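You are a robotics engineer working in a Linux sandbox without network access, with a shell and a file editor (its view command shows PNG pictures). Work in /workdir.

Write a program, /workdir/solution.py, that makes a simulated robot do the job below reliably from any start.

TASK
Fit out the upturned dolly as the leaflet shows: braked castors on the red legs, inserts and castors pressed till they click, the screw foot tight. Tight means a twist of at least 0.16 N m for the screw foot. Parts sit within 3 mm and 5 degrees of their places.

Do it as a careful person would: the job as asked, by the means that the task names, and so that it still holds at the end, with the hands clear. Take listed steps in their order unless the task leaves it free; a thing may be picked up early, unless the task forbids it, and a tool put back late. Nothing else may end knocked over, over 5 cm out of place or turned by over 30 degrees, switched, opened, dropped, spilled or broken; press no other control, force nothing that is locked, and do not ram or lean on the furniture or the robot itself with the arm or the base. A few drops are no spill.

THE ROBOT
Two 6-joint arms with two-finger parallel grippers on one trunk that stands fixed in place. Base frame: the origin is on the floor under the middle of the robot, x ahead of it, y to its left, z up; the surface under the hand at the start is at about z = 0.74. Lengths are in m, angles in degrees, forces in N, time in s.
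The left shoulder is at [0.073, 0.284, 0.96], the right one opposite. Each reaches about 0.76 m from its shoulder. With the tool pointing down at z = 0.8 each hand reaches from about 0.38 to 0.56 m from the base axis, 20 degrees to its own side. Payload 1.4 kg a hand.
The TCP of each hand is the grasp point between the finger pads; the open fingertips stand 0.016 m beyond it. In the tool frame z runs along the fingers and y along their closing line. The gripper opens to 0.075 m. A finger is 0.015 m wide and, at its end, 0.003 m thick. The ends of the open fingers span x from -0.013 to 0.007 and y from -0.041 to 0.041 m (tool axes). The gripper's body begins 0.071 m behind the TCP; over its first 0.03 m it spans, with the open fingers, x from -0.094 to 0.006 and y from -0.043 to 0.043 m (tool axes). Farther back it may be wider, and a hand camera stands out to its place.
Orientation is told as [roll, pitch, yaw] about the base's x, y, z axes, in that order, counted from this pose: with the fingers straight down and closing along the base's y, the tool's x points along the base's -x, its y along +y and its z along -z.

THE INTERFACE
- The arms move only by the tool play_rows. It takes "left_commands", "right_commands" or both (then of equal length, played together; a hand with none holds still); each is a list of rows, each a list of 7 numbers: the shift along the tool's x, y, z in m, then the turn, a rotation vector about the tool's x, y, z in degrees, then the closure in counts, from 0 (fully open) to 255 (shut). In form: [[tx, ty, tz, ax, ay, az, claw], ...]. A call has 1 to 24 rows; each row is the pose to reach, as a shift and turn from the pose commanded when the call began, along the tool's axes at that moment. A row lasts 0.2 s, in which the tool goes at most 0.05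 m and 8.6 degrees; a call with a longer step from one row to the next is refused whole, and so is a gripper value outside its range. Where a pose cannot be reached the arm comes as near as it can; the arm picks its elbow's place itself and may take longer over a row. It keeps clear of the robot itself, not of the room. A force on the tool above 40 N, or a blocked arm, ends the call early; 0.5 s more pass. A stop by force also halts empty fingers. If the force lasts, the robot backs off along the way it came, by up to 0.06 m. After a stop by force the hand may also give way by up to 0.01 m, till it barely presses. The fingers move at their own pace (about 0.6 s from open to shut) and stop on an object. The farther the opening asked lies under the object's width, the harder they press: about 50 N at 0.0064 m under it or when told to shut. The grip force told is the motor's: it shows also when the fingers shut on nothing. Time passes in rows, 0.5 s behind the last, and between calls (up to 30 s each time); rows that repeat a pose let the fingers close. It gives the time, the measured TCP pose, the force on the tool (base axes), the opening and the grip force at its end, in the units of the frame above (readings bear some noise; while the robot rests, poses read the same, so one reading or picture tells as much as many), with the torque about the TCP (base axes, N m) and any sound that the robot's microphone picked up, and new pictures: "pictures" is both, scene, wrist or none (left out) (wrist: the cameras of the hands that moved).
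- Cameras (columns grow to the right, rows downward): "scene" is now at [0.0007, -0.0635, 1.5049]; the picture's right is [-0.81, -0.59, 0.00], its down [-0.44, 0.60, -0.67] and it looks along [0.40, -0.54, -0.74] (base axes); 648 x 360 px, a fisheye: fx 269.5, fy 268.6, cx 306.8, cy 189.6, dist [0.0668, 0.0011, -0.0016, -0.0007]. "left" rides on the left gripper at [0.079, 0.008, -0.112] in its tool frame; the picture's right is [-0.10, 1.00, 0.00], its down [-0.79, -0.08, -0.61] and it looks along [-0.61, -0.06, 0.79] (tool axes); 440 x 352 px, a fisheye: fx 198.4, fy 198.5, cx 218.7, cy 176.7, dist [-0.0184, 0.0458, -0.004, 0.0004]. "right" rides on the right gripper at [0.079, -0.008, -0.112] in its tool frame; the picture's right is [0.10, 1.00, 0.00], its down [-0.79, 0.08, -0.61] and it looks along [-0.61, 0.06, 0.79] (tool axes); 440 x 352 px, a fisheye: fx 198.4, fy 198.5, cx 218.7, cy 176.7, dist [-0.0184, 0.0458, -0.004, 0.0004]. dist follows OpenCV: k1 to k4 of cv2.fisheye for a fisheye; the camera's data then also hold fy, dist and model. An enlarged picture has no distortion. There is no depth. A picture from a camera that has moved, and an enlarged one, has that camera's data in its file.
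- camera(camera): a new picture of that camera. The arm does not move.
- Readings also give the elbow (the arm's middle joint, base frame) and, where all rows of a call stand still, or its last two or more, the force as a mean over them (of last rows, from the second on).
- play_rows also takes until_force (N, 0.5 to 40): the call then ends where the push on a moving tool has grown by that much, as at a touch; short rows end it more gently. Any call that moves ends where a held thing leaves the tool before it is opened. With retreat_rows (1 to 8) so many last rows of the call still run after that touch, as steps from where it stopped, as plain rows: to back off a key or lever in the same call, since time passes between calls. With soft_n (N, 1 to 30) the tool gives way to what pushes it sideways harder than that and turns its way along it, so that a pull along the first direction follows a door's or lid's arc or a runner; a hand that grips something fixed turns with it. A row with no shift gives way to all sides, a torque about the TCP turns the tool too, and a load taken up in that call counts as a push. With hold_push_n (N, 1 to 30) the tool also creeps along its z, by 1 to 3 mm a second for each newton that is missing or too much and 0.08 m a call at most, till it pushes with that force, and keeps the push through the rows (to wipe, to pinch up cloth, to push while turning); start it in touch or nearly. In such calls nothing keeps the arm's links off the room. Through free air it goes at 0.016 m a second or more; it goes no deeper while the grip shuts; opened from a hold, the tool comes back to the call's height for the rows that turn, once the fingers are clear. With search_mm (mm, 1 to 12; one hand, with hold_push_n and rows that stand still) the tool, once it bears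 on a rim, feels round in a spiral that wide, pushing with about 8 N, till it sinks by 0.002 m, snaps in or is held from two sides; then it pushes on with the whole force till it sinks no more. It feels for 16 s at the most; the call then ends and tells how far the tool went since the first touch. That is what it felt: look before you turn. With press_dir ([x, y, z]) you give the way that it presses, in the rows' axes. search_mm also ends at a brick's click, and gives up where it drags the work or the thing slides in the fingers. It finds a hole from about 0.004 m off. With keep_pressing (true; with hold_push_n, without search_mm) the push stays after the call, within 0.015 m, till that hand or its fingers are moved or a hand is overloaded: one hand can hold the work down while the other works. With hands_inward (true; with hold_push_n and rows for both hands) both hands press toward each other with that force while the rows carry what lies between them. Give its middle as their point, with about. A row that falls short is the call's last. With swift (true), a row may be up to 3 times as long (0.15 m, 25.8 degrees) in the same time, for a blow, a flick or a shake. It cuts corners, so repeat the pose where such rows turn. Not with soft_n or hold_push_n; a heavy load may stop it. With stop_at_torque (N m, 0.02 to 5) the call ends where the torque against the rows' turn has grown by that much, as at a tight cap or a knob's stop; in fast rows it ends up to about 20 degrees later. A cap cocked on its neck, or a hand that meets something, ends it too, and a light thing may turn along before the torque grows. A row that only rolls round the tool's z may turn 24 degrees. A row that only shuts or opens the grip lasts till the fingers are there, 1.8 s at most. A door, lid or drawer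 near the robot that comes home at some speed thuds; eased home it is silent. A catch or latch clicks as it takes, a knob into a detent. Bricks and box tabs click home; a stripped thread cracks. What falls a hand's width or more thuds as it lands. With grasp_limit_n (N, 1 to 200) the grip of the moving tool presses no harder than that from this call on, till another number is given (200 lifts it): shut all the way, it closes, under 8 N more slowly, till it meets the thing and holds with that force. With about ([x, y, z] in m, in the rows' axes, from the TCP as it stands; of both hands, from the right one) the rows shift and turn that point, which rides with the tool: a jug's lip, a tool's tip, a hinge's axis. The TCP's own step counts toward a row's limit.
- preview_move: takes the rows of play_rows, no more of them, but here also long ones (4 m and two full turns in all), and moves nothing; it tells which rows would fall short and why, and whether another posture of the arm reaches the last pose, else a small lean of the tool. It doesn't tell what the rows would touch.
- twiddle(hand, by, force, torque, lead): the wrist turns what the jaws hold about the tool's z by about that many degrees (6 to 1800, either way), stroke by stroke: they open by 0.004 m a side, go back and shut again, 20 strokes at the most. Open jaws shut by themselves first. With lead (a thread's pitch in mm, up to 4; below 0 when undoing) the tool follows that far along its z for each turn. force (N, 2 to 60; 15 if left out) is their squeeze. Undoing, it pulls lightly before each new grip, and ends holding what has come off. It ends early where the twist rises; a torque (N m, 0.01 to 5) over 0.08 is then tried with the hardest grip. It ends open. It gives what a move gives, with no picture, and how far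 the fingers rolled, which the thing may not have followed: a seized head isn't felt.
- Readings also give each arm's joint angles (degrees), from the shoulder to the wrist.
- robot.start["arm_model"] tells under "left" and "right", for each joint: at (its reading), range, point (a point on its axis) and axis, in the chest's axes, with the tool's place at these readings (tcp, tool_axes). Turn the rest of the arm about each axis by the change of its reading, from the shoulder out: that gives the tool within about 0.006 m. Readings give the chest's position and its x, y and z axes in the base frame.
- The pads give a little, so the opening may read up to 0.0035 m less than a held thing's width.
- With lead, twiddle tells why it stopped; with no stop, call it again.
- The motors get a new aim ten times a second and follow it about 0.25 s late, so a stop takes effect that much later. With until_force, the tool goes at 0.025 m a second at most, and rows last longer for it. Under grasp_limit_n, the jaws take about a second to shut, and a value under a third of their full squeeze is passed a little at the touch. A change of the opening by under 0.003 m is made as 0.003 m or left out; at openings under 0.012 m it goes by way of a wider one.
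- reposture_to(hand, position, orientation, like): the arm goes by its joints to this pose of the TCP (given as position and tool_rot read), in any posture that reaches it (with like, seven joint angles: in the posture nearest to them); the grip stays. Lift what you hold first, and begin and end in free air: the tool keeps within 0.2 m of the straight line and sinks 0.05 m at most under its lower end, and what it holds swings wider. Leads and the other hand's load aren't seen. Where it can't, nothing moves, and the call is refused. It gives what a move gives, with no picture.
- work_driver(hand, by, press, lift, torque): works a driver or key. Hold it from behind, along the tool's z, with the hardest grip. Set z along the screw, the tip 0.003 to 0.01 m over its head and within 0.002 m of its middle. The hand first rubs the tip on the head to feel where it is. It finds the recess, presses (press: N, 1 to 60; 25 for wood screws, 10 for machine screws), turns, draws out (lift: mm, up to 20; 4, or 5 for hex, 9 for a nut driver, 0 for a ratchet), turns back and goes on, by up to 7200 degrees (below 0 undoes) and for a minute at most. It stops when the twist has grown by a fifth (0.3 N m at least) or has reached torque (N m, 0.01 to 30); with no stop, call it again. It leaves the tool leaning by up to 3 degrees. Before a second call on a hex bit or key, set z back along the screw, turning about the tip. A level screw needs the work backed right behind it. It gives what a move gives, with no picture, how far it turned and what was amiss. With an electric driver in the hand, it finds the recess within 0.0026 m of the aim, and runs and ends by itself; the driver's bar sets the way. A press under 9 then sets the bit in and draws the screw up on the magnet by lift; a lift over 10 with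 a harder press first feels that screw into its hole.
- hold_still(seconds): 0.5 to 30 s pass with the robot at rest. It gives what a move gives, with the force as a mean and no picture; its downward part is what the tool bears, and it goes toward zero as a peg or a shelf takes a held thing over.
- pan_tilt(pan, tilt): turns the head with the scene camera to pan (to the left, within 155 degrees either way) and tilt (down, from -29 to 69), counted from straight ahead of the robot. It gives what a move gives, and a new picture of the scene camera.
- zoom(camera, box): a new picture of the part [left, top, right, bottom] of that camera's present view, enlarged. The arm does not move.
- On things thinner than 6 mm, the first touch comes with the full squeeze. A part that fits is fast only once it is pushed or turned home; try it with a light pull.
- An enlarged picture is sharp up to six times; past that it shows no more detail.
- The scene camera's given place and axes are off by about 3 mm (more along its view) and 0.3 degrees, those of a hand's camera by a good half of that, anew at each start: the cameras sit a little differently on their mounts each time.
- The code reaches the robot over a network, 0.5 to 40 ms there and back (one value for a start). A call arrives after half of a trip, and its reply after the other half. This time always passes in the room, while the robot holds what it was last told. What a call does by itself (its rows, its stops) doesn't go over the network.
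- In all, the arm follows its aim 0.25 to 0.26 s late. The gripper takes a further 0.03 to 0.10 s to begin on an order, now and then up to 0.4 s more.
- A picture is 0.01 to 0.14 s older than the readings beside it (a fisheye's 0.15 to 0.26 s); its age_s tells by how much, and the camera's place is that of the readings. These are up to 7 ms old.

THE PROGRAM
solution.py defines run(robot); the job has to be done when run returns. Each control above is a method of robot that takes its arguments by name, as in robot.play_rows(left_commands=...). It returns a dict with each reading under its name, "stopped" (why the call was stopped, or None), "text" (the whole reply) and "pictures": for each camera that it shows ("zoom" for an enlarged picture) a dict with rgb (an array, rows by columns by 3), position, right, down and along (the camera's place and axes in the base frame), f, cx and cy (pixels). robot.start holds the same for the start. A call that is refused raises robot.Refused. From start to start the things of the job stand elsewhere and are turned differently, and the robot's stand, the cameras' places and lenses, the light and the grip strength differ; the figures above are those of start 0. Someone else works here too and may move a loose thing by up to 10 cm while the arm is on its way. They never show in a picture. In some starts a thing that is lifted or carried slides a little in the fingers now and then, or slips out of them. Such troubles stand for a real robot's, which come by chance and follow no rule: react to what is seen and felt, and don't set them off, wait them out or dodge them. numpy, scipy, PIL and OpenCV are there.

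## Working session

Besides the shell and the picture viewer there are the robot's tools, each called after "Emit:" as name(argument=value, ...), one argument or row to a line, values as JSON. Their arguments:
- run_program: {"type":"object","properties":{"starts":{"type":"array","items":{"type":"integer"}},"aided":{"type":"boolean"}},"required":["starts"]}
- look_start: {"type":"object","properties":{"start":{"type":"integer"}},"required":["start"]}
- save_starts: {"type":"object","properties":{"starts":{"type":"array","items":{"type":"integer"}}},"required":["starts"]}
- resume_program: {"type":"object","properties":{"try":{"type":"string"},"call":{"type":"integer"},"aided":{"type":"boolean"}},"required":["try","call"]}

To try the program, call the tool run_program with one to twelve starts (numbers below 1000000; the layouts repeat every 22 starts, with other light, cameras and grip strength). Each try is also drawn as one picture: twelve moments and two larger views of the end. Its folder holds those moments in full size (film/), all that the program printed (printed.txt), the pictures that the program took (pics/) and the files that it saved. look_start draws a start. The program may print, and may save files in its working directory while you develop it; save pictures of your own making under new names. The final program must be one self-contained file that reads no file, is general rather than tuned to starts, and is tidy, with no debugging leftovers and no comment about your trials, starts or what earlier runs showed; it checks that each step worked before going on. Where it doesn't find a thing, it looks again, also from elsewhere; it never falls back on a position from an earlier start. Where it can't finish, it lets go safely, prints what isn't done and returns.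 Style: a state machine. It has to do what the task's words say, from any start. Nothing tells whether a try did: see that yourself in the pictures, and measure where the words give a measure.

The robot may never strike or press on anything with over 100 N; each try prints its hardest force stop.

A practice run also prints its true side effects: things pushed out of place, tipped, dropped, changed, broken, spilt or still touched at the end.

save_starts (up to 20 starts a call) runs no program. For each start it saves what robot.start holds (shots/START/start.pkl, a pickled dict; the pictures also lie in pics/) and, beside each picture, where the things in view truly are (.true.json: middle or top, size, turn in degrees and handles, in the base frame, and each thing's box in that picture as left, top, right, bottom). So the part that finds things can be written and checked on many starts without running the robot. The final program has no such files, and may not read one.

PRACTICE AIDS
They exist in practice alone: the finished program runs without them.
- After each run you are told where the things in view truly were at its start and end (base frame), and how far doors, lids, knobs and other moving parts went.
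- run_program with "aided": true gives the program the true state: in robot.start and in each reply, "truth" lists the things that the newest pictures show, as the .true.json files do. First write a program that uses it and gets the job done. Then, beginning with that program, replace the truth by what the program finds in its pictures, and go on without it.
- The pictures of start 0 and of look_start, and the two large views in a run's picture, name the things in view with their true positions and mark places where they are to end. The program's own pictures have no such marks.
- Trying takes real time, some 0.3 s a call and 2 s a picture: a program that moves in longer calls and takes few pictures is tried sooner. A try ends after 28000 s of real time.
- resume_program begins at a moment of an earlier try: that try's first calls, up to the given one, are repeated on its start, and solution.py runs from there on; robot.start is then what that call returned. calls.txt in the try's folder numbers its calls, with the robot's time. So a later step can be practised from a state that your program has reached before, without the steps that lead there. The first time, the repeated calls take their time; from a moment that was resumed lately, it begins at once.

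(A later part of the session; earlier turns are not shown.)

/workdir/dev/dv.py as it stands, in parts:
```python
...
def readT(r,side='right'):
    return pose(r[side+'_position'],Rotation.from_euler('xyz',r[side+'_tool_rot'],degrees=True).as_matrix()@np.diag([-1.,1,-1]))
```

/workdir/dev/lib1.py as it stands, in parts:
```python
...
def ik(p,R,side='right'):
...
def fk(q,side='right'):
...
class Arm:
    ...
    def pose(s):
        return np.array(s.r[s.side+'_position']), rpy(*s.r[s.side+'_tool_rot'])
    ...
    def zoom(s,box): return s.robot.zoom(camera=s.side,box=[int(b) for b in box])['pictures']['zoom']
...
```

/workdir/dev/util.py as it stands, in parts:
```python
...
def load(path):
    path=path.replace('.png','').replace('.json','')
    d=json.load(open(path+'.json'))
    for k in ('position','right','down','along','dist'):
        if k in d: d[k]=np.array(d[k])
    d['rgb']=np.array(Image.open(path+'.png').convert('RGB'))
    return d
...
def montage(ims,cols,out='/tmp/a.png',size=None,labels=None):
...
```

```bash
cd /workdir/dev; ls ../runs/005_start1/pics | head -80; rm -f /tmp/a.png; python -c "
from util import *
d='/workdir/runs/005_start1/pics/'
n=['016_zoom','019_zoom','022_zoom','020_zoom','023_zoom','027_zoom']
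montage([d+k+'.png' for k in n],3,labels=n)
"; cat ../shots/1/pics/000_scene.true.json | head -c 2500
```

```text
000_left.json
000_left.png
000_right.json
000_right.png
000_scene.json
000_scene.png
001_zoom.json
001_zoom.png
002_zoom.json
002_zoom.png
003_right.json
003_right.png
004_zoom.json
004_zoom.png
006_right.json
006_right.png
008_zoom.json
008_zoom.png
009_right.json
009_right.png
010_zoom.json
010_zoom.png
011_right.json
011_right.png
013_zoom.json
013_zoom.png
015_right.json
015_right.png
016_zoom.json
016_zoom.png
017_right.json
017_right.png
019_zoom.json
019_zoom.png
020_zoom.json
020_zoom.png
021_right.json
021_right.png
022_zoom.json
022_zoom.png
023_zoom.json
023_zoom.png
026_right.json
026_right.png
027_zoom.json
027_zoom.png
031_right.json
031_right.png
032_zoom.json
032_zoom.png
033_zoom.json
033_zoom.png
{"time_s": 0.0, "things": [{"name": "end buffer", "centre": [0.246, -0.753, 0.752], "size": [0.03, 0.025, 0.025], "yaw": -110.0, "tilt": 0, "foot_top_z": [0.74, 0.765]}, {"name": "bumper ring", "centre": [0.236, -0.017, 0.748], "size": [0.056, 0.056, 0.016], "yaw": -85.0, "tilt": 0, "foot_top_z": [0.74, 0.756], "box": [227, 225, 248, 245]}, {"name": "end buffer", "centre": [0.301, -0.751, 0.752], "size": [0.03, 0.025, 0.025], "yaw": 83.0, "tilt": 0, "foot_top_z": [0.74, 0.765]}, {"name": "bumper ring", "centre": [0.317, 0.023, 0.748], "size": [0.056, 0.056, 0.016], "yaw": -83.0, "tilt": 0, "foot_top_z": [0.74, 0.756], "box": [200, 215, 220, 235]}, {"name": "end buffer", "centre": [0.469, -0.767, 0.752], "size": [0.03, 0.025, 0.025], "yaw": -92.0, "tilt": 0, "foot_top_z": [0.74, 0.765], "box": [339, 51, 348, 60]}, {"name": "bumper ring", "centre": [0.424, 0.024, 0.748], "size": [0.056, 0.056, 0.016], "yaw": -108.0, "tilt": 0, "foot_top_z": [0.74, 0.756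], "box": [179, 192, 198, 210]}, {"name": "end buffer", "centre": [0.475, -0.719, 0.752], "size": [0.03, 0.025, 0.025], "yaw": 83.0, "tilt": 0, "foot_top_z": [0.74, 0.765], "box": [330, 55, 340, 65]}, {"name": "bumper ring", "centre": [0.538, -0.011, 0.748], "size": [0.056, 0.056, 0.016], "yaw": -83.0, "tilt": 0, "foot_top_z": [0.74, 0.756], "box": [168, 162, 185, 180]}, {"name": "leg insert", "centre": [0.216, -0.692, 0.756], "size": [0.025, 0.025, 0.032], "yaw": -112.0, "tilt": 0, "foot_top_z": [0.74, 0.772]}, {"name": "plain castor", "centre": [0.296, -0.13, 0.792], "size": [0.057, 0.036, 0.089], "yaw": -87.0, "tilt": 0, "foot_top_z": [0.748, 0.837], "box": [240, 175, 257, 199]}, {"name": "leg insert", "centre": [0.294, -0.626, 0.756], "size": [0.025, 0.025, 0.032], "yaw": -125.0, "tilt": 0, "foot_top_z": [0.74, 0.772], "box": [353, 90, 362, 101]}, {"name": "plain castor", "centre": [0.482, -0.122, 0.792], "size": [0.057, 0.036, 0.089], "yaw": -87.0, "tilt": 0, "foot_top_z": [0.748, 0.837], "box": [198, 139, 213, 162]}, {"name": "leg insert", "centre": [0.477, -0.652, 0.756], "size": [0.025, 0.025, 0.032], "yaw": -99.0, "tilt": 0, "foot_top_z": [0.74, 0.772], "box": [318, 61, 327, 72]}, {"name": "braked castor", "centre": [0.359, -0.131, 0.792], "size": [0.064, 0.036, 0.089], "yaw": -87.0, "tilt": 0, "foot_top_z": [0.748, 0.837], "box": [225, 162, 245, 186]}, {"name": "leg insert", "centre": [0.378, -0.71, 0.756], "size": [0.025, 0.025, 0.032], "yaw": -59.0, "tilt": 0, "foot_top_z": [0.74, 0.772], "box": [3
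```

View /tmp/a.png

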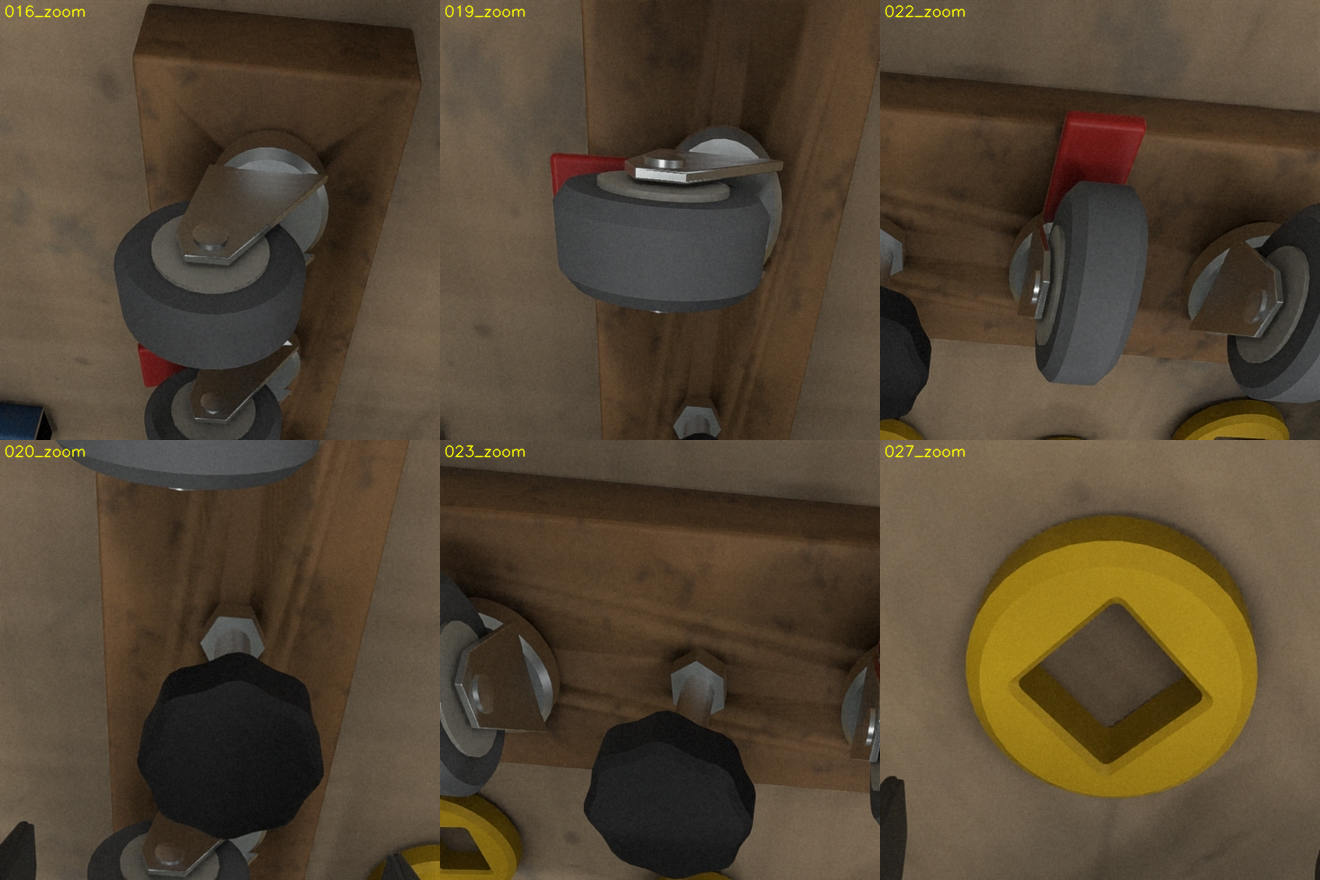

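View /workdir/start0/pics/000_scene.png

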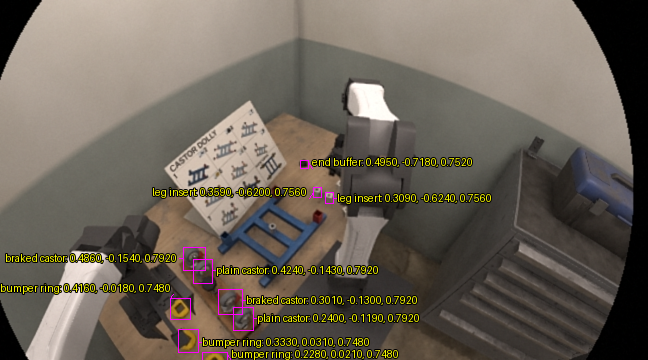

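```bash
cd /workdir; ls runs/003_start1/pics runs/004_start1/pics runs/012_start2; cat runs/012_start2/calls.txt | head -30; cat dev/t6.py; cat dev/t3.py; cat dev/e2.py
```

```text
runs/003_start1/pics:
000_left.json
000_left.png
000_right.json
000_right.png
000_scene.json
000_scene.png
001_scene.json
001_scene.png
002_zoom.json
002_zoom.png
003_zoom.json
003_zoom.png
004_zoom.json
004_zoom.png
005_zoom.json
005_zoom.png
006_zoom.json
006_zoom.png
007_zoom.json
007_zoom.png

runs/004_start1/pics:
000_left.json
000_left.png
000_right.json
000_right.png
000_scene.json
000_scene.png
001_right.json
001_right.png
002_zoom.json
002_zoom.png
003_right.json
003_right.png
004_zoom.json
004_zoom.png
005_right.json
005_right.png
006_zoom.json
006_zoom.png
007_right.json
007_right.png
009_zoom.json
009_zoom.png
010_right.json
010_right.png
011_zoom.json
011_zoom.png
012_right.json
012_right.png
013_zoom.json
013_zoom.png
016_right.json
016_right.png
017_zoom.json
017_zoom.png
018_right.json
018_right.png
020_zoom.json
020_zoom.png
021_right.json
021_right.png
022_zoom.json
022_zoom.png

runs/012_start2:
calls.txt
film
film.png
p.pkl
pics
printed.txt
solution.py
1 2.1 s play_rows
2 3.6 s play_rows
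3 3.7 s zoom
4 5.8 s play_rows
5 7.3 s play_rows
6 8.8 s play_rows
7 8.8 s zoom
8 10.4 s play_rows
9 12.1 s play_rows
10 13.8 s play_rows
11 13.8 s zoom
12 15.8 s play_rows
13 16.9 s play_rows
14 18.0 s play_rows
15 21.6 s play_rows
16 22.7 s play_rows
17 23.8 s play_rows
18 25.3 s play_rows
19 27.8 s play_rows
20 29.3 s play_rows
21 29.4 s zoom
22 31.5 s play_rows
23 33.0 s play_rows
24 34.5 s play_rows
25 34.5 s zoom
26 36.1 s play_rows
27 37.8 s play_rows
28 39.5 s play_rows
29 39.5 s zoom
30 41.4 s play_rows
def run(robot):
    A=Arm(robot,'right'); log=[]
    def rec(tag,r,pic=False):
        log.append(dict(tag=tag,qc=ik(A.cp,A.cR),r={k:v for k,v in r.items() if k!='pictures'},pic=r['pictures'].get('right'),zoom=A.zoom([110,10,330,200]) if pic else None))
        p,R=A.pose()
        print(tag,r['time'],np.round((p-A.cp)*1e3,1),r['right_tool_rot'],r['right_ft_force'],r['right_ft_torque'],r['stopped'])
    A.claw=255
    for p,R in (([0.375,-0.428,0.756],tool(0)),([0.40,-0.49,0.756],tool(70))):
        p=np.array(p)
        A.go(p+[0,0,0.12],R); r=A.go(p+[0,0,0.01],R,hold=2,pictures='wrist'); rec('free',r,True)
        for d in (0.003,0.008,0.013,0.018,0.024,0.03):
            r=A.go(p-[0,0,d],R,step=0.003,hold=3,pictures='wrist' if d in(0.013,0.03) else 'none'); rec('down %g'%d,r,d in(0.013,0.03))
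            if abs(r['right_ft_force'][2])>27: break
        r=A.go(p+[0,0,0.01],R,step=0.01,hold=2); rec('up',r)
        r=A.play([[0,0,0.002*k,0,0,0,255] for k in range(1,12)],until_force=4); rec('until',r); print(r['text'].split('head pan')[1])
        r=A.play([[0,0,0,0,0,0,255]]*3); rec('still',r)
        r=A.play([[0,0,0,0,0,0,255]]*15,hold_push_n=20); rec('push',r); print(r['text'].split('head pan')[1])
        r=A.play([[0,0,0,0,0,0,255]]*3); rec('still',r)
        r=A.play([[0,0,-0.03,0,0,0,255]]*3); rec('back',r)
        A.cp,A.cR=A.pose()
        A.go(p+[0,0,0.12],R)
    pickle.dump(log,open('p.pkl','wb'))
def run(robot):
    A=Arm(robot,'right')
    t0=time.time()
    rng=np.random.default_rng(1)
    data=[]
    A.go([0.2,-0.5,0.95],tool(-30))
    poses=[]
    while len(poses)<30:
        p=np.array([rng.uniform(.24,.56),rng.uniform(-.66,-.1),rng.uniform(.875,.93)])
        az=np.degrees(np.arctan2(p[1]+.3,p[0]-.06))
        R=tool(az+rng.uniform(-105,105),rng.uniform(-8,25),rng.uniform(-8,8))
        q=ik(p,R)
        if q is None or (q<LO+6).any() or (q>HI-6).any() or q[2]<35: continue
        c=p+R@[0.079,-0.008,-0.112]; d=R@[-0.35,0.03,0.93]; g=c+d*(0.76-c[2])/d[2]
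        if abs(g[0]-.37)>.10 or abs(g[1]+.39)>.17: continue
        poses.append((q,p,R))
    cur=ik(A.cp,A.cR); order=[]
    while poses:
        k=int(np.argmin([np.abs((x[0]-cur)*[1,1,1,1,1,.3]).sum() for x in poses])); order.append(poses.pop(k)); cur=order[-1][0]
    def jgo(q1,**kw):
        q0=ik(A.cp,A.cR); n=int(np.ceil(np.abs((q1-q0)*[1.6,1.6,1.6,1,1,1]).max()/5))+1
        path=[fk(q0+(q1-q0)*k/n) for k in range(1,n+1)]
        while path:
            part,path=path[:22],path[22:]
            rows=[list(A.cR.T@(p-A.cp))+list(Rot.from_matrix(A.cR.T@R).as_rotvec(degrees=True))+[0] for p,R in part]
            r=A.play(rows+[rows[-1]]*2,**({} if path else kw)); A.cp,A.cR=part[-1]
        return r
    for i,(q,p,R) in enumerate(order):
        for rep in range(2 if i%5==0 else 1):
            if i%5==0: jgo(q+np.array([2,-2,-2,2,3,3])*(1 if rep else -1)*np.array([1,1,-1,1,1,1]))
            r=jgo(q,pictures='wrist')
            z=A.zoom([110,10,330,200])
            data.append(dict(q=q,r={k:v for k,v in r.items() if k not in('pictures','text')},pics=[r['pictures']['right'],z]))
    jgo(ik([0.16,-0.55,0.96],tool(0)))
    jgo(np.array([-110,0,100,70,90,0.]))
    sc=[]
    for pan,tilt in ((-42,58),(-30,50)):
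        r=robot.pan_tilt(pan=pan,tilt=tilt); P=r['pictures']['scene']
        pics=[P]
        v=np.array([P['right'],P['down'],P['along']])@(np.array([.37,-.39,.76])-P['position']); u=np.array([P['cx'],P['cy']])+P['f']*v[:2]/v[2]
        pics.append(robot.zoom(camera='scene',box=[int(x) for x in (u[0]-70,u[1]-70,u[0]+70,u[1]+70)])['pictures']['zoom'])
        sc.append(pics)
    pickle.dump(dict(data=data,scene=sc,start=robot.start),open('cal.pkl','wb'))
    print('real',time.time()-t0)
from dv import *
import lib1
from lib1 import L1,L2,L3,L4,TX,EL
from scipy.optimize import least_squares
O=pickle.load(open('/tmp/m2.pkl','rb'))
TD=shift(.37,-.39,.74)@turn(Z,-90)
def FK(q): p,R=lib1.fk(q); return pose(p,R)
def IK(T): return lib1.ik(T[:3,3],T[:3,:3])
U=np.r_[[1e3]*3,[1/DEG]*3]
def pot(q):
    a=np.radians(q); T=FK(q)
    e=L1*np.cos(a[1]); w=e+L2*np.cos(a[1]+a[2]-EL); g=carry(T,[-.04,0,-.1])[2]
    return 9.81*(1.4*e/2+1.0*(e+w)/2+0.8*w+0.8*g)
def tau(q): return np.array([-(pot(q+np.eye(6)[k]*.01)-pot(q))/(.01*DEG) for k in range(6)])
def chain(q,e):
    # e: 7x6 per-link errors
    T=shift(.06,-.3,.96)@to_pose(e[0])@turn(Z,q[0])@shift(.02)@to_pose(e[1])@turn(Y,q[1])@shift(z=L1)@to_pose(e[2])@turn(Y,q[2])@shift(-.06,0,.245)@to_pose(e[3])@turn(Y,q[3])@shift(z=L3)@to_pose(e[4])@turn(X,90-q[4])@to_pose(e[5])@turn(Z,q[5])@shift(TX,0,L4)@to_pose(e[6])
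    return T
for st in (1,3,8):
    o=[x for x in O if x['st']==st]
    M=to_pose(np.mean([to_step(inverse(readT(x['r']))@x['C']) for x in o],0))
    for x in o:
        x['read']=x['C']@inverse(M); x['qr']=IK(x['read']); x['tau']=tau(x['qr']); x['s']=np.sign(x['q']-x['qr'])
        x['true']=TD@inverse(x['T'])@x['read']
        x['W']=np.linalg.cholesky(np.linalg.inv(np.linalg.inv(x['info'])+np.linalg.inv(belief(.2,.03)))).T
    for name,use in (('off',''),('off+sag','s'),('sag+bl','sb'),('sag+bl+gain','sbg'),('sag+bl+geo','sbe'),('all','sbgeh')):
        def unpack(p): return p[:6],p[6:12]*('s' in use),p[12:18]*('b' in use),p[18:24]*('g' in use),p[24:66].reshape(7,6)/U*np.array([1]+['e' in use]*5+[1])[:,None],p[66:72]*('h' in use)
        def pred(p,x):
            d,c,b,g,e,h=unpack(p); a=(x['qr']-[0,10,100,55,90,0])*DEG
            return chain(x['qr']+d+c*x['tau']-b*x['s']+g*np.sin(a)+h*(np.cos(a)-1),e)
        sig=np.r_[[2]*6,[.5,.2,.2,1,1,1],[.3]*6,[.5]*6,np.tile([1,1,1,.2,.2,.2],7),[.5]*6]
        def res(p): return np.concatenate([x['W']@to_step(inverse(x['T'])@x['read']@inverse(pred(p,x))@TD) for x in o]+[p/sig])
        p=np.zeros(72)
        for it in range(2):
            r=res(p); J=np.array([(res(p+np.eye(72)[k]*1e-3)-r)/1e-3 for k in range(72)]).T; p=p-np.linalg.lstsq(J,r,rcond=None)[0]
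        E=np.array([to_step(inverse(pred(p,x))@x['true'])*U for x in o])
        print(st,name.ljust(12),'chi %.2f'%np.sqrt(np.mean(res(p)[:-72]**2)),'sd',E.std(0).round(2))
        if name in('sag+bl','all'):
            d,c,b,g,e,h=unpack(p); print('    d',d.round(2),'c',c.round(3),'b',b.round(2),'\n    g',g.round(2),'h',h.round(2),'base',(e[0]*U).round(2),'cam',(e[6]*U).round(2))
print(o[0]['tau'])
```

```bash
cd /workdir; python - <<'E'
import json,glob,collections
names=collections.Counter()
for s in range(20):
    seen={}
    for f in sorted(glob.glob(f'shots/{s}/pics/*.true.json')):
        d=json.load(open(f))
        for t in d['things']:
            seen[(t['name'],tuple(t.get('centre',t.get('top',[]))))]=t
    for k in seen: names[k[0]]+=1
    for k,t in seen.items():
        if k[0] not in('end buffer','bumper ring','leg insert','plain castor','braked castor'): print(s,t)
print(names)
E
```

```text
Counter({'end buffer': 80, 'bumper ring': 80, 'leg insert': 80, 'plain castor': 40, 'braked castor': 40})
```

```bash
cd /workdir/dev; rm -f /tmp/a.png; python -c "
from util import *
import glob
f=sorted(glob.glob('/workdir/runs/004_start1/pics/*zoom.png'))
montage(f,3,labels=[x[-12:] for x in f])
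"; cd ..; python - <<'E'
import json,glob
for s in (0,2):
    for f in sorted(glob.glob(f'shots/{s}/pics/*.true.json')):
        d=json.load(open(f)); print(f,[k for k in d],len(d['things']))
E
cat runs/012_start2/printed.txt
```

```text
shots/0/pics/000_left.true.json ['time_s', 'things'] 16
shots/0/pics/000_right.true.json ['time_s', 'things'] 16
shots/0/pics/000_scene.true.json ['time_s', 'things'] 16
shots/2/pics/000_left.true.json ['time_s', 'things'] 16
shots/2/pics/000_right.true.json ['time_s', 'things'] 16
shots/2/pics/000_scene.true.json ['time_s', 'things'] 16
free 3.6 [ 0.8 -0.5  2.1] [0.1, -0.3, 0.0] [-0.3, 0.2, 0.4] [0.01, 0.01, 0.02] None
down 0.003 5.8 [ 0.9 -0.8  3. ] [0.1, -0.3, 0.0] [-0.4, -1.0, 0.4] [0.05, -0.02, -0.01] None
down 0.008 7.3 [ 1.1 -0.7  7.8] [0.0, -0.3, 0.1] [-0.8, -1.0, 4.8] [0.08, -0.01, -0.01] None
down 0.013 8.8 [ 1.1 -0.8 12.5] [0.0, -0.2, 0.0] [-2.8, 0.8, 6.7] [0.05, -0.03, 0.01] None
down 0.018 10.4 [ 0.9 -0.9 17.3] [-0.1, -0.1, 0.0] [-2.2, 0.5, 9.9] [0.05, 0.04, -0.01] None
down 0.024 12.1 [ 1.1 -0.7 22.9] [-0.2, 0.1, 0.0] [-2.0, 0.4, 13.7] [0.05, -0.05, 0.01] None
down 0.03 13.8 [ 0.8 -0.9 28.4] [-0.2, 0.3, 0.0] [-1.6, 1.3, 16.3] [0.02, -0.13, 0.01] None
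up 15.8 [ 0.9 -0.6 -1.6] [-0.2, 0.2, 0.0] [1.6, -0.8, -0.9] [-0.01, 0.04, -0.01] None
until 16.9 [ 0.  -0.7 -2.8] [-0.2, 0.2, 0.0] [0.0, -0.6, 0.2] [-0.09, 0.02, -0.01] stopped in row 3 (right hand): the force on the tool changed by as much as was asked; the commanded pose now lies on the row's line, as far along as the tool got
, tilt: [-23.7, 68.8]
stopped in row 3 (right hand): the force on the tool changed by as much as was asked; the commanded pose now lies on the row's line, as far along as the tool got
still 18.0 [ 0.  -0.7 -2.8] [-0.2, 0.2, 0.0] [0.2, 0.7, 0.6] [-0.03, 0.0, -0.02] None
push 21.6 [  1.5  -1.  -11.6] [-0.4, 0.3, 0.0] [-4.3, 1.0, 19.8] [0.05, -0.17, 0.03] None
, tilt: [-23.7, 68.8]
still 22.7 [  1.5  -1.  -11.6] [-0.4, 0.3, 0.0] [-4.8, 1.1, 19.7] [0.09, -0.21, 0.0] None
back 23.8 [  1.7  -0.8 -10.4] [-0.5, 0.2, 0.0] [3.2, -2.0, 4.9] [0.05, 0.01, -0.02] None
free 29.3 [ 4.8 -2.6  2.9] [-1.6, -0.1, 70.1] [-0.8, -0.8, 3.9] [0.08, -0.01, -0.01] None
down 0.003 31.5 [ 7.5 -6.2 11.5] [-2.3, 0.7, 70.1] [-1.2, 0.9, 7.0] [0.19, -0.01, 0.05] None
down 0.008 33.0 [ 8.3 -7.7 14.9] [-2.6, 1.0, 70.1] [-2.5, 0.2, 8.8] [0.19, 0.02, 0.05] None
down 0.013 34.5 [ 9.5 -9.4 18.3] [-2.7, 1.3, 70.0] [-2.0, -0.1, 10.8] [0.27, -0.07, 0.03] None
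down 0.018 36.1 [ 10.  -10.2  22.1] [-2.8, 1.4, 69.9] [-2.9, 0.0, 13.1] [0.29, 0.03, 0.05] None
down 0.024 37.8 [ 12.6 -13.   25.1] [-3.7, 2.1, 69.7] [-1.7, 0.3, 14.8] [0.43, -0.02, 0.02] None
down 0.03 39.5 [ 14.8 -15.4  28.5] [-4.2, 2.5, 69.7] [-3.7, 0.8, 16.4] [0.26, -0.02, 0.09] None
up 41.4 [ 6.5 -8.3 -3.2] [-2.2, 0.7, 69.8] [2.9, -2.9, 0.3] [0.03, -0.05, -0.01] None
until 42.8 [  8.6 -11.1  -2.7] [-2.9, 1.2, 69.7] [-0.4, 0.7, -0.4] [-0.05, -0.01, -0.01] stopped in row 4 (right hand): the force on the tool changed by as much as was asked; the commanded pose now lies on the row's line, as far along as the tool got
, tilt: [-23.7, 68.8]
stopped in row 4 (right hand): the force on the tool changed by as much as was asked; the commanded pose now lies on the row's line, as far along as the tool got
still 43.9 [  8.6 -11.   -2.7] [-2.9, 1.2, 69.7] [-1.4, -0.4, 0.0] [-0.07, -0.04, 0.0] None
push 47.4 [ 14.  -16.6 -11.5] [-3.9, 2.2, 69.5] [-6.5, 3.7, 20.5] [0.57, -0.26, 0.2] None
, tilt: [-23.7, 68.8]
still 48.5 [ 14.  -16.6 -11.5] [-3.9, 2.2, 69.5] [-7.4, 3.3, 18.9] [0.56, -0.22, 0.16] None
back 49.6 [ 14.1 -16.6  -9.5] [-4.1, 2.2, 69.5] [2.9, -0.9, 3.3] [0.02, 0.03, -0.03] None
```

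View /tmp/a.png

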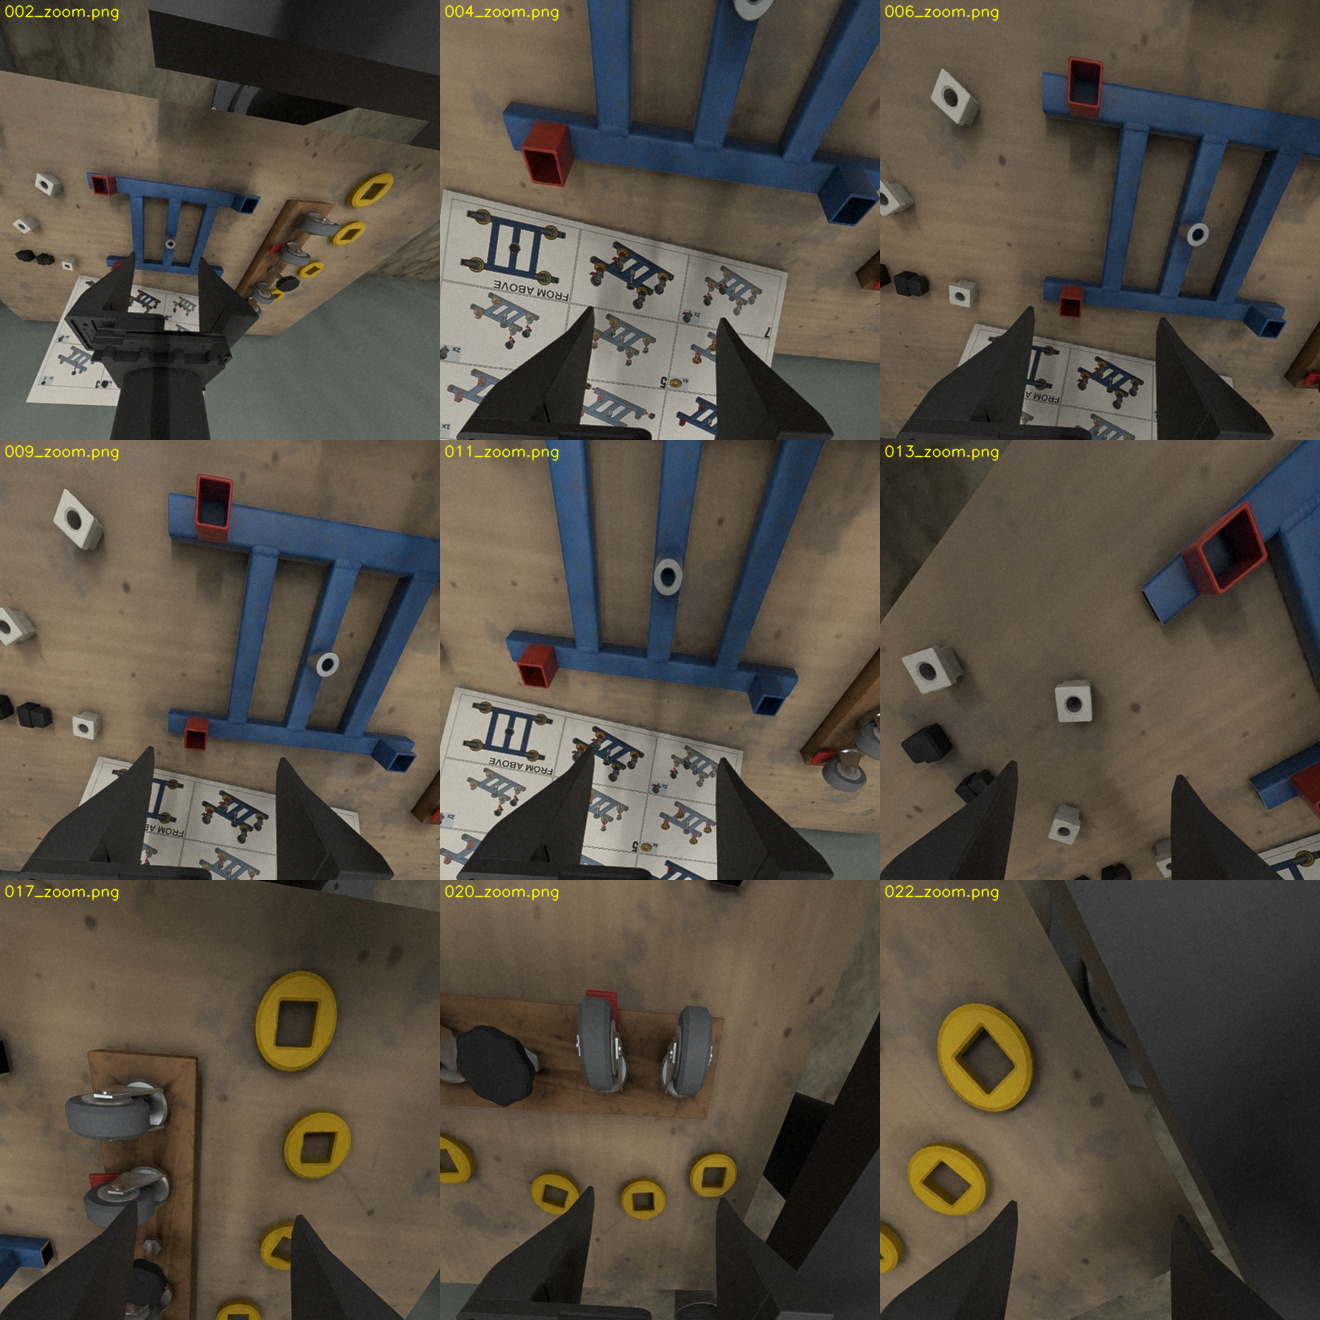

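```bash
cd /workdir/dev; rm -f /tmp/a.png; python -c "
from util import *
import glob
f=sorted(glob.glob('/workdir/runs/003_start1/pics/*zoom.png'))
montage(f,3,size=560,labels=[x[-12:] for x in f])
"
```

```text
(no output)
```

View /tmp/a.png

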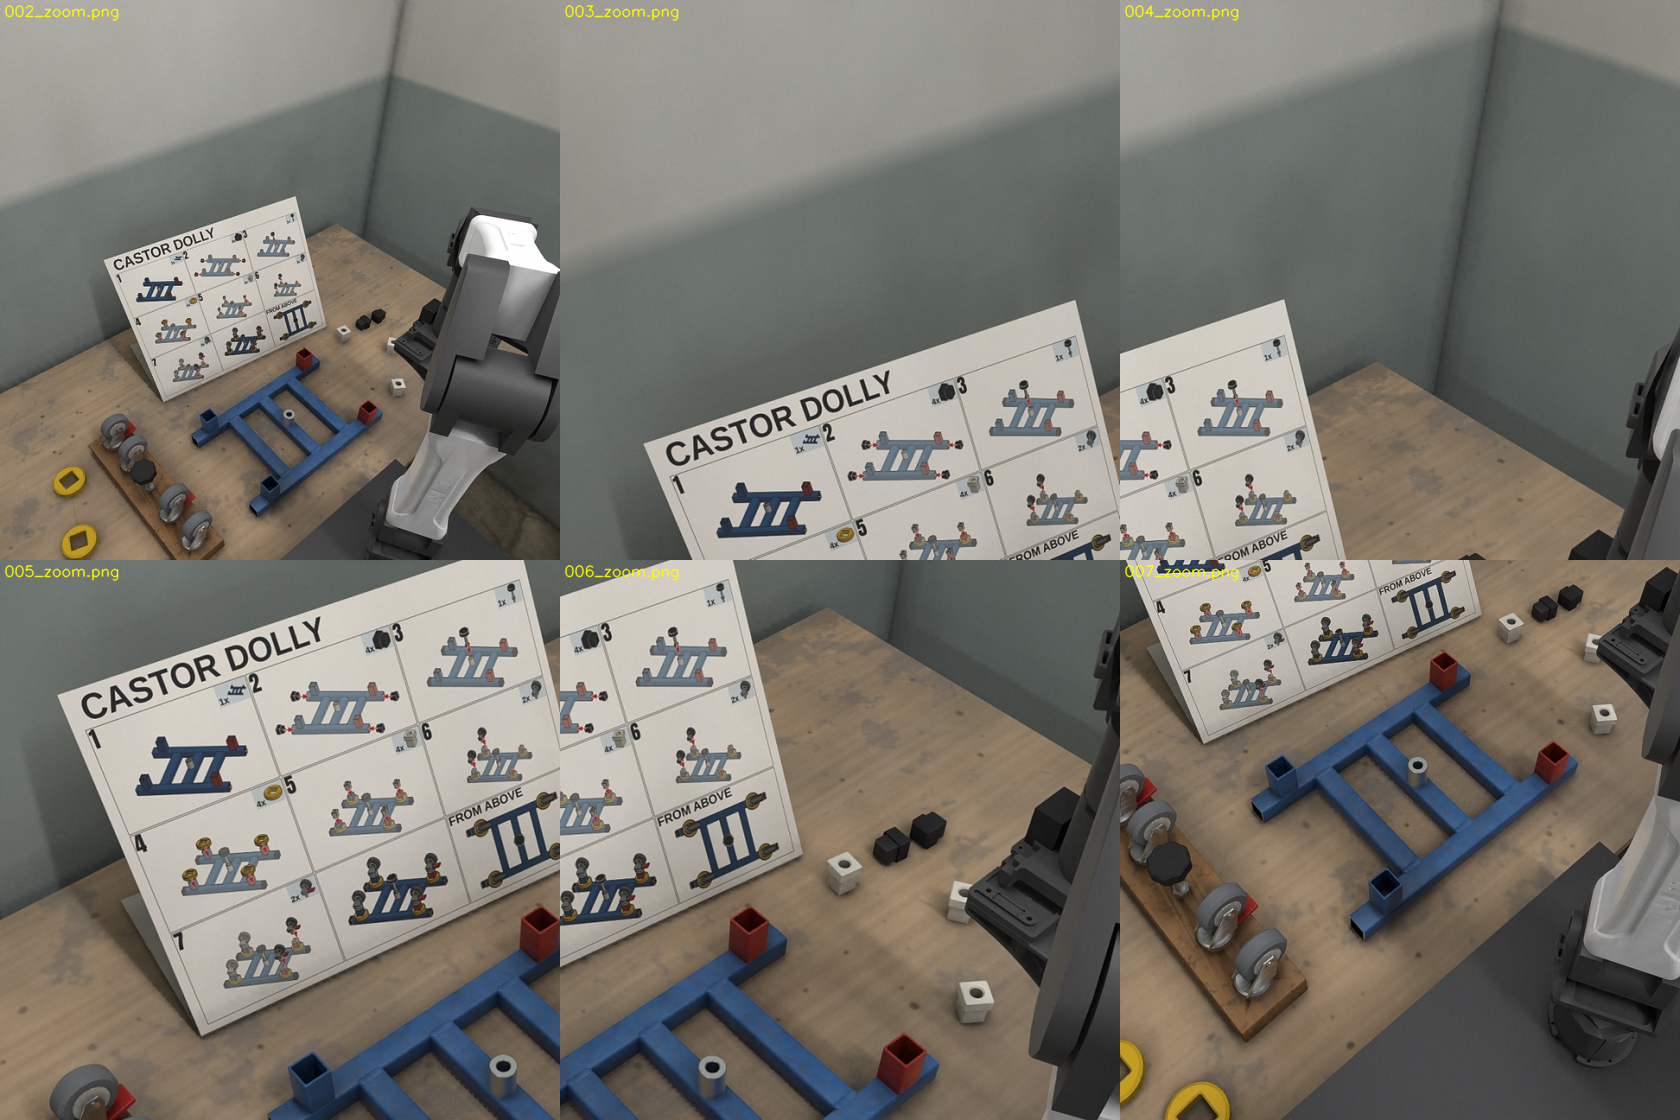

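```bash
cd /workdir/dev; cat > k1.py <<'E'
from dv import *
import lib1
L=pickle.load(open('/workdir/runs/012_start2/p.pkl','rb'))
def FK(q): p,R=lib1.fk(q); return pose(p,R)
for x in L[:8]+L[12:20]:
    T=readT(x['r']); q=lib1.ik(T[:3,3],T[:3,:3])
    J=np.array([np.r_[(FK(q+np.eye(6)[k]*.01)[:3,3]-T[:3,3]),Rotation.from_matrix(FK(q+np.eye(6)[k]*.01)[:3,:3]@T[:3,:3].T).as_rotvec()]/(.01*DEG) for k in range(6)]).T
    tau=J.T@np.r_[x['r']['right_ft_force'],x['r']['right_ft_torque']]
    print(x['tag'].ljust(11),(q-x['qc']).round(2),tau.round(2))
for s in range(0,20):
    st=pickle.load(open(f'/workdir/shots/{s}/start.pkl','rb'))
    print(s,st['chest position'],np.round(st['chest axes'],3).ravel()[[1,2,5]],st['right_position'],st['right_tool_rot'],st['left_position'],st['left_tool_rot'])
print(st.keys()); print(st['arm_model']['right'])
E
python k1.py; rm -f /tmp/a.png; python -c "
from util import *
montage([np.array(Image.open(f'/workdir/shots/{s}/pics/000_right.png').convert('RGB')) for s in range(20)],5,size=300,labels=list(range(20)))
"
```

```text
free        [-0.12 -0.34 -0.06  0.15  0.2  -0.12] [ 0.04 -0.05  0.09  0.11  0.01 -0.01]
down 0.003  [-0.15 -0.45 -0.12  0.32  0.2  -0.15] [-0.38 -0.12 -0.05  0.02 -0.13 -0.03]
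down 0.008  [-0.08 -1.15 -0.24  1.11  0.1  -0.18] [-0.43 -1.44 -0.54  0.31 -0.19 -0.03]
down 0.013  [-0.09 -1.76 -0.48  2.05  0.07 -0.09] [-0.1  -1.57  0.16  0.96 -0.07  0.03]
down 0.018  [-0.06 -2.45 -0.59  2.91 -0.06 -0.06] [-0.14 -2.66 -0.52  1.   -0.16  0.03]
down 0.024  [ 0.05 -3.16 -0.9   4.08 -0.22  0.05] [-0.12 -4.01 -1.25  1.02 -0.2   0.01]
down 0.03   [ 0.04 -3.9  -1.1   5.22 -0.29  0.04] [ 0.21 -4.94 -1.74  1.04 -0.08  0.05]
up          [ 0.07  0.5  -0.42  0.04 -0.26  0.07] [-0.06 -0.02 -0.54 -0.43 -0.05 -0.03]
back        [ 0.21  1.8  -0.24 -1.54 -0.54  0.21] [-0.24 -2.3  -2.2  -0.65 -0.17 -0.07]
free        [-0.16 -0.61  0.3  -1.27  0.18 -0.25] [-0.44 -1.35 -0.62  0.09 -0.27  0.03]
down 0.003  [-0.17 -1.59 -0.19 -0.56 -0.58 -0.29] [ 0.13 -2.29 -0.81  0.33 -0.08  0.01]
down 0.008  [-0.2  -2.05 -0.25 -0.35 -0.86 -0.35] [-0.37 -2.76 -0.79  0.54 -0.37  0.05]
down 0.013  [-0.24 -2.29 -0.72  0.25 -1.16 -0.3 ] [-0.4  -3.7  -1.49  0.32 -0.38  0.04]
down 0.018  [-0.28 -2.78 -0.9   0.81 -1.26 -0.24] [-0.53 -4.31 -1.52  0.59 -0.56  0.05]
down 0.024  [-0.22 -3.19 -0.78  0.17 -1.92 -0.05] [-0.22 -5.19 -2.28  0.28 -0.4   0.03]
down 0.03   [-0.26 -3.54 -0.99  0.21 -2.29 -0.14] [-0.39 -5.5  -1.88  0.64 -0.7   0.04]
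0 [-0.0002, 0.0002, 0.96] [0. 0. 0.] [0.1573, -0.5465, 1.0031] [-0.6, 0.1, 0.0] [0.2719, -0.0197, 0.9657] [-0.5, 0.0, -0.1]
1 [-0.0, 0.0001, 0.96] [0. 0. 0.] [0.1581, -0.5396, 0.964] [-0.6, 0.2, -0.1] [0.3172, 0.3481, 0.9659] [0.6, -0.1, 0.3]
2 [0.0, 0.0, 0.96] [0. 0. 0.] [0.158, -0.5461, 0.9658] [-0.7, -0.1, -0.1] [0.2709, -0.0257, 0.9652] [-0.3, 0.1, -0.1]
3 [0.0001, -0.0001, 0.9601] [-0.  0.  0.] [0.1581, -0.543, 0.9916] [-0.3, 0.0, -0.1] [0.2707, -0.0235, 0.9645] [0.0, 0.2, -0.2]
4 [0.0, 0.0001, 0.9598] [-0.  0.  0.] [0.1871, -0.6281, 0.9661] [-0.5, 0.0, -0.1] [0.2677, -0.0491, 0.9656] [-0.3, 0.2, -0.3]
5 [-0.0, 0.0001, 0.9601] [0. 0. 0.] [0.1875, -0.6238, 0.9641] [-0.3, 0.0, -0.1] [0.2707, -0.0284, 0.9899] [-0.5, 0.0, -0.1]
6 [-0.0, 0.0001, 0.96] [-0.  0.  0.] [0.1855, -0.6293, 0.9646] [-0.5, 0.4, -0.2] [0.2714, -0.0288, 0.9658] [-0.8, 0.0, -0.2]
7 [-0.0, -0.0, 0.9602] [-0.  0.  0.] [0.1563, -0.5485, 0.9998] [-0.4, 0.5, -0.2] [0.3156, 0.3477, 0.9614] [0.6, 0.3, 0.1]
8 [-0.0, 0.0001, 0.9601] [0. 0. 0.] [0.1582, -0.5435, 1.0008] [-0.4, -0.1, 0.0] [0.2721, -0.0144, 0.9649] [-0.2, 0.1, 0.0]
9 [-0.0001, -0.0, 0.96] [-0.  0.  0.] [0.186, -0.6291, 0.965] [-0.6, 0.3, -0.1] [0.3152, 0.3471, 0.9637] [0.5, 0.1, 0.0]
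10 [0.0001, -0.0, 0.96] [0. 0. 0.] [0.157, -0.5434, 0.9646] [-0.6, 0.5, -0.1] [0.2669, -0.0534, 0.9662] [-0.5, 0.2, -0.1]
11 [-0.0, 0.0002, 0.96] [0. 0. 0.] [0.158, -0.5431, 0.9964] [-0.7, 0.3, 0.1] [0.268, -0.0518, 0.9656] [-0.1, -0.1, -0.1]
12 [0.0, -0.0001, 0.96] [0. 0. 0.] [0.2399, -0.3654, 1.0302] [-0.1, 0.4, -0.1] [0.2697, -0.0242, 0.9637] [0.5, 0.5, -0.2]
13 [0.0, -0.0001, 0.9602] [0. 0. 0.] [0.186, -0.6336, 0.9636] [-0.4, -0.2, -0.1] [0.2733, -0.0067, 0.9649] [0.0, -0.2, -0.1]
14 [0.0, 0.0001, 0.9599] [0. 0. 0.] [0.2613, -0.347, 0.9889] [0.1, -0.1, 0.4] [0.2727, -0.0094, 0.9657] [-0.9, 0.0, -0.1]
15 [-0.0001, -0.0001, 0.9601] [0. 0. 0.] [0.1594, -0.5426, 1.0027] [-0.5, -0.2, 0.0] [0.2719, -0.0107, 0.9651] [-0.2, 0.1, -0.1]
16 [-0.0, 0.0, 0.9598] [0. 0. 0.] [0.1581, -0.5471, 0.9639] [-0.5, 0.2, 0.0] [0.2736, -0.0001, 0.9648] [0.0, -0.3, -0.1]
17 [-0.0002, 0.0, 0.96] [0. 0. 0.] [0.1578, -0.5424, 0.9647] [-0.7, 0.3, 0.0] [0.314, 0.3469, 0.9615] [0.4, 0.5, -0.2]
18 [-0.0001, -0.0001, 0.96] [0. 0. 0.] [0.1575, -0.5469, 0.9635] [-0.7, 0.1, 0.2] [0.3163, 0.3483, 0.9614] [0.6, 0.1, 0.2]
19 [0.0, 0.0, 0.9601] [-0.  0.  0.] [0.1569, -0.5487, 0.9877] [-0.2, 0.1, 0.0] [0.3155, 0.3475, 0.9616] [0.6, 0.2, 0.1]
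dict_keys(['stopped', 'text', 'time', 'left_position', 'left_tool_rot', 'left_ft_force', 'left_ft_torque', 'left_width', 'left_finger_force', 'left_joint angles', 'left_elbow', 'right_position', 'right_tool_rot', 'right_ft_force', 'right_ft_torque', 'right_width', 'right_finger_force', 'right_joint angles', 'right_elbow', 'chest position', 'chest axes', 'head pan, tilt', 'pictures', 'arm_model'])
{'at': [-60.25, 2.91, 0.0, 99.91, 77.11, 90.21, -60.26], 'range': [[-148.0, 173.0], [-88.0, 118.0], [0.0, 0.0], [2.0, 175.0], [-88.0, 88.0], [2.0, 178.0], [-118.0, 118.0]], 'point': [[0.06, -0.3, -0.0409], [0.0699, -0.3174, 0.0], [0.0699, -0.3174, 0.0], [0.0766, -0.329, 0.2637], [0.2017, -0.548, 0.2678], [0.2213, -0.5823, 0.1939], [0.2017, -0.5482, 0.1585]], 'axis': [[0.0, 0.0, 1.0], [0.8682, 0.4961, 0.0], [0.0, 0.0, 0.0], [0.8682, 0.4961, 0.0], [0.8682, 0.4961, 0.0], [-0.4961, 0.8682, -0.0013], [-0.0026, -0.0029, -1.0]], 'slides': [False, False, False, False, False, False, False], 'tcp': [0.1573, -0.5485, 0.0276], 'tool_axes': [[-1.0, -0.0001, 0.0026], [-0.0001, 1.0, -0.0029], [-0.0026, -0.0029, -1.0]]}
```

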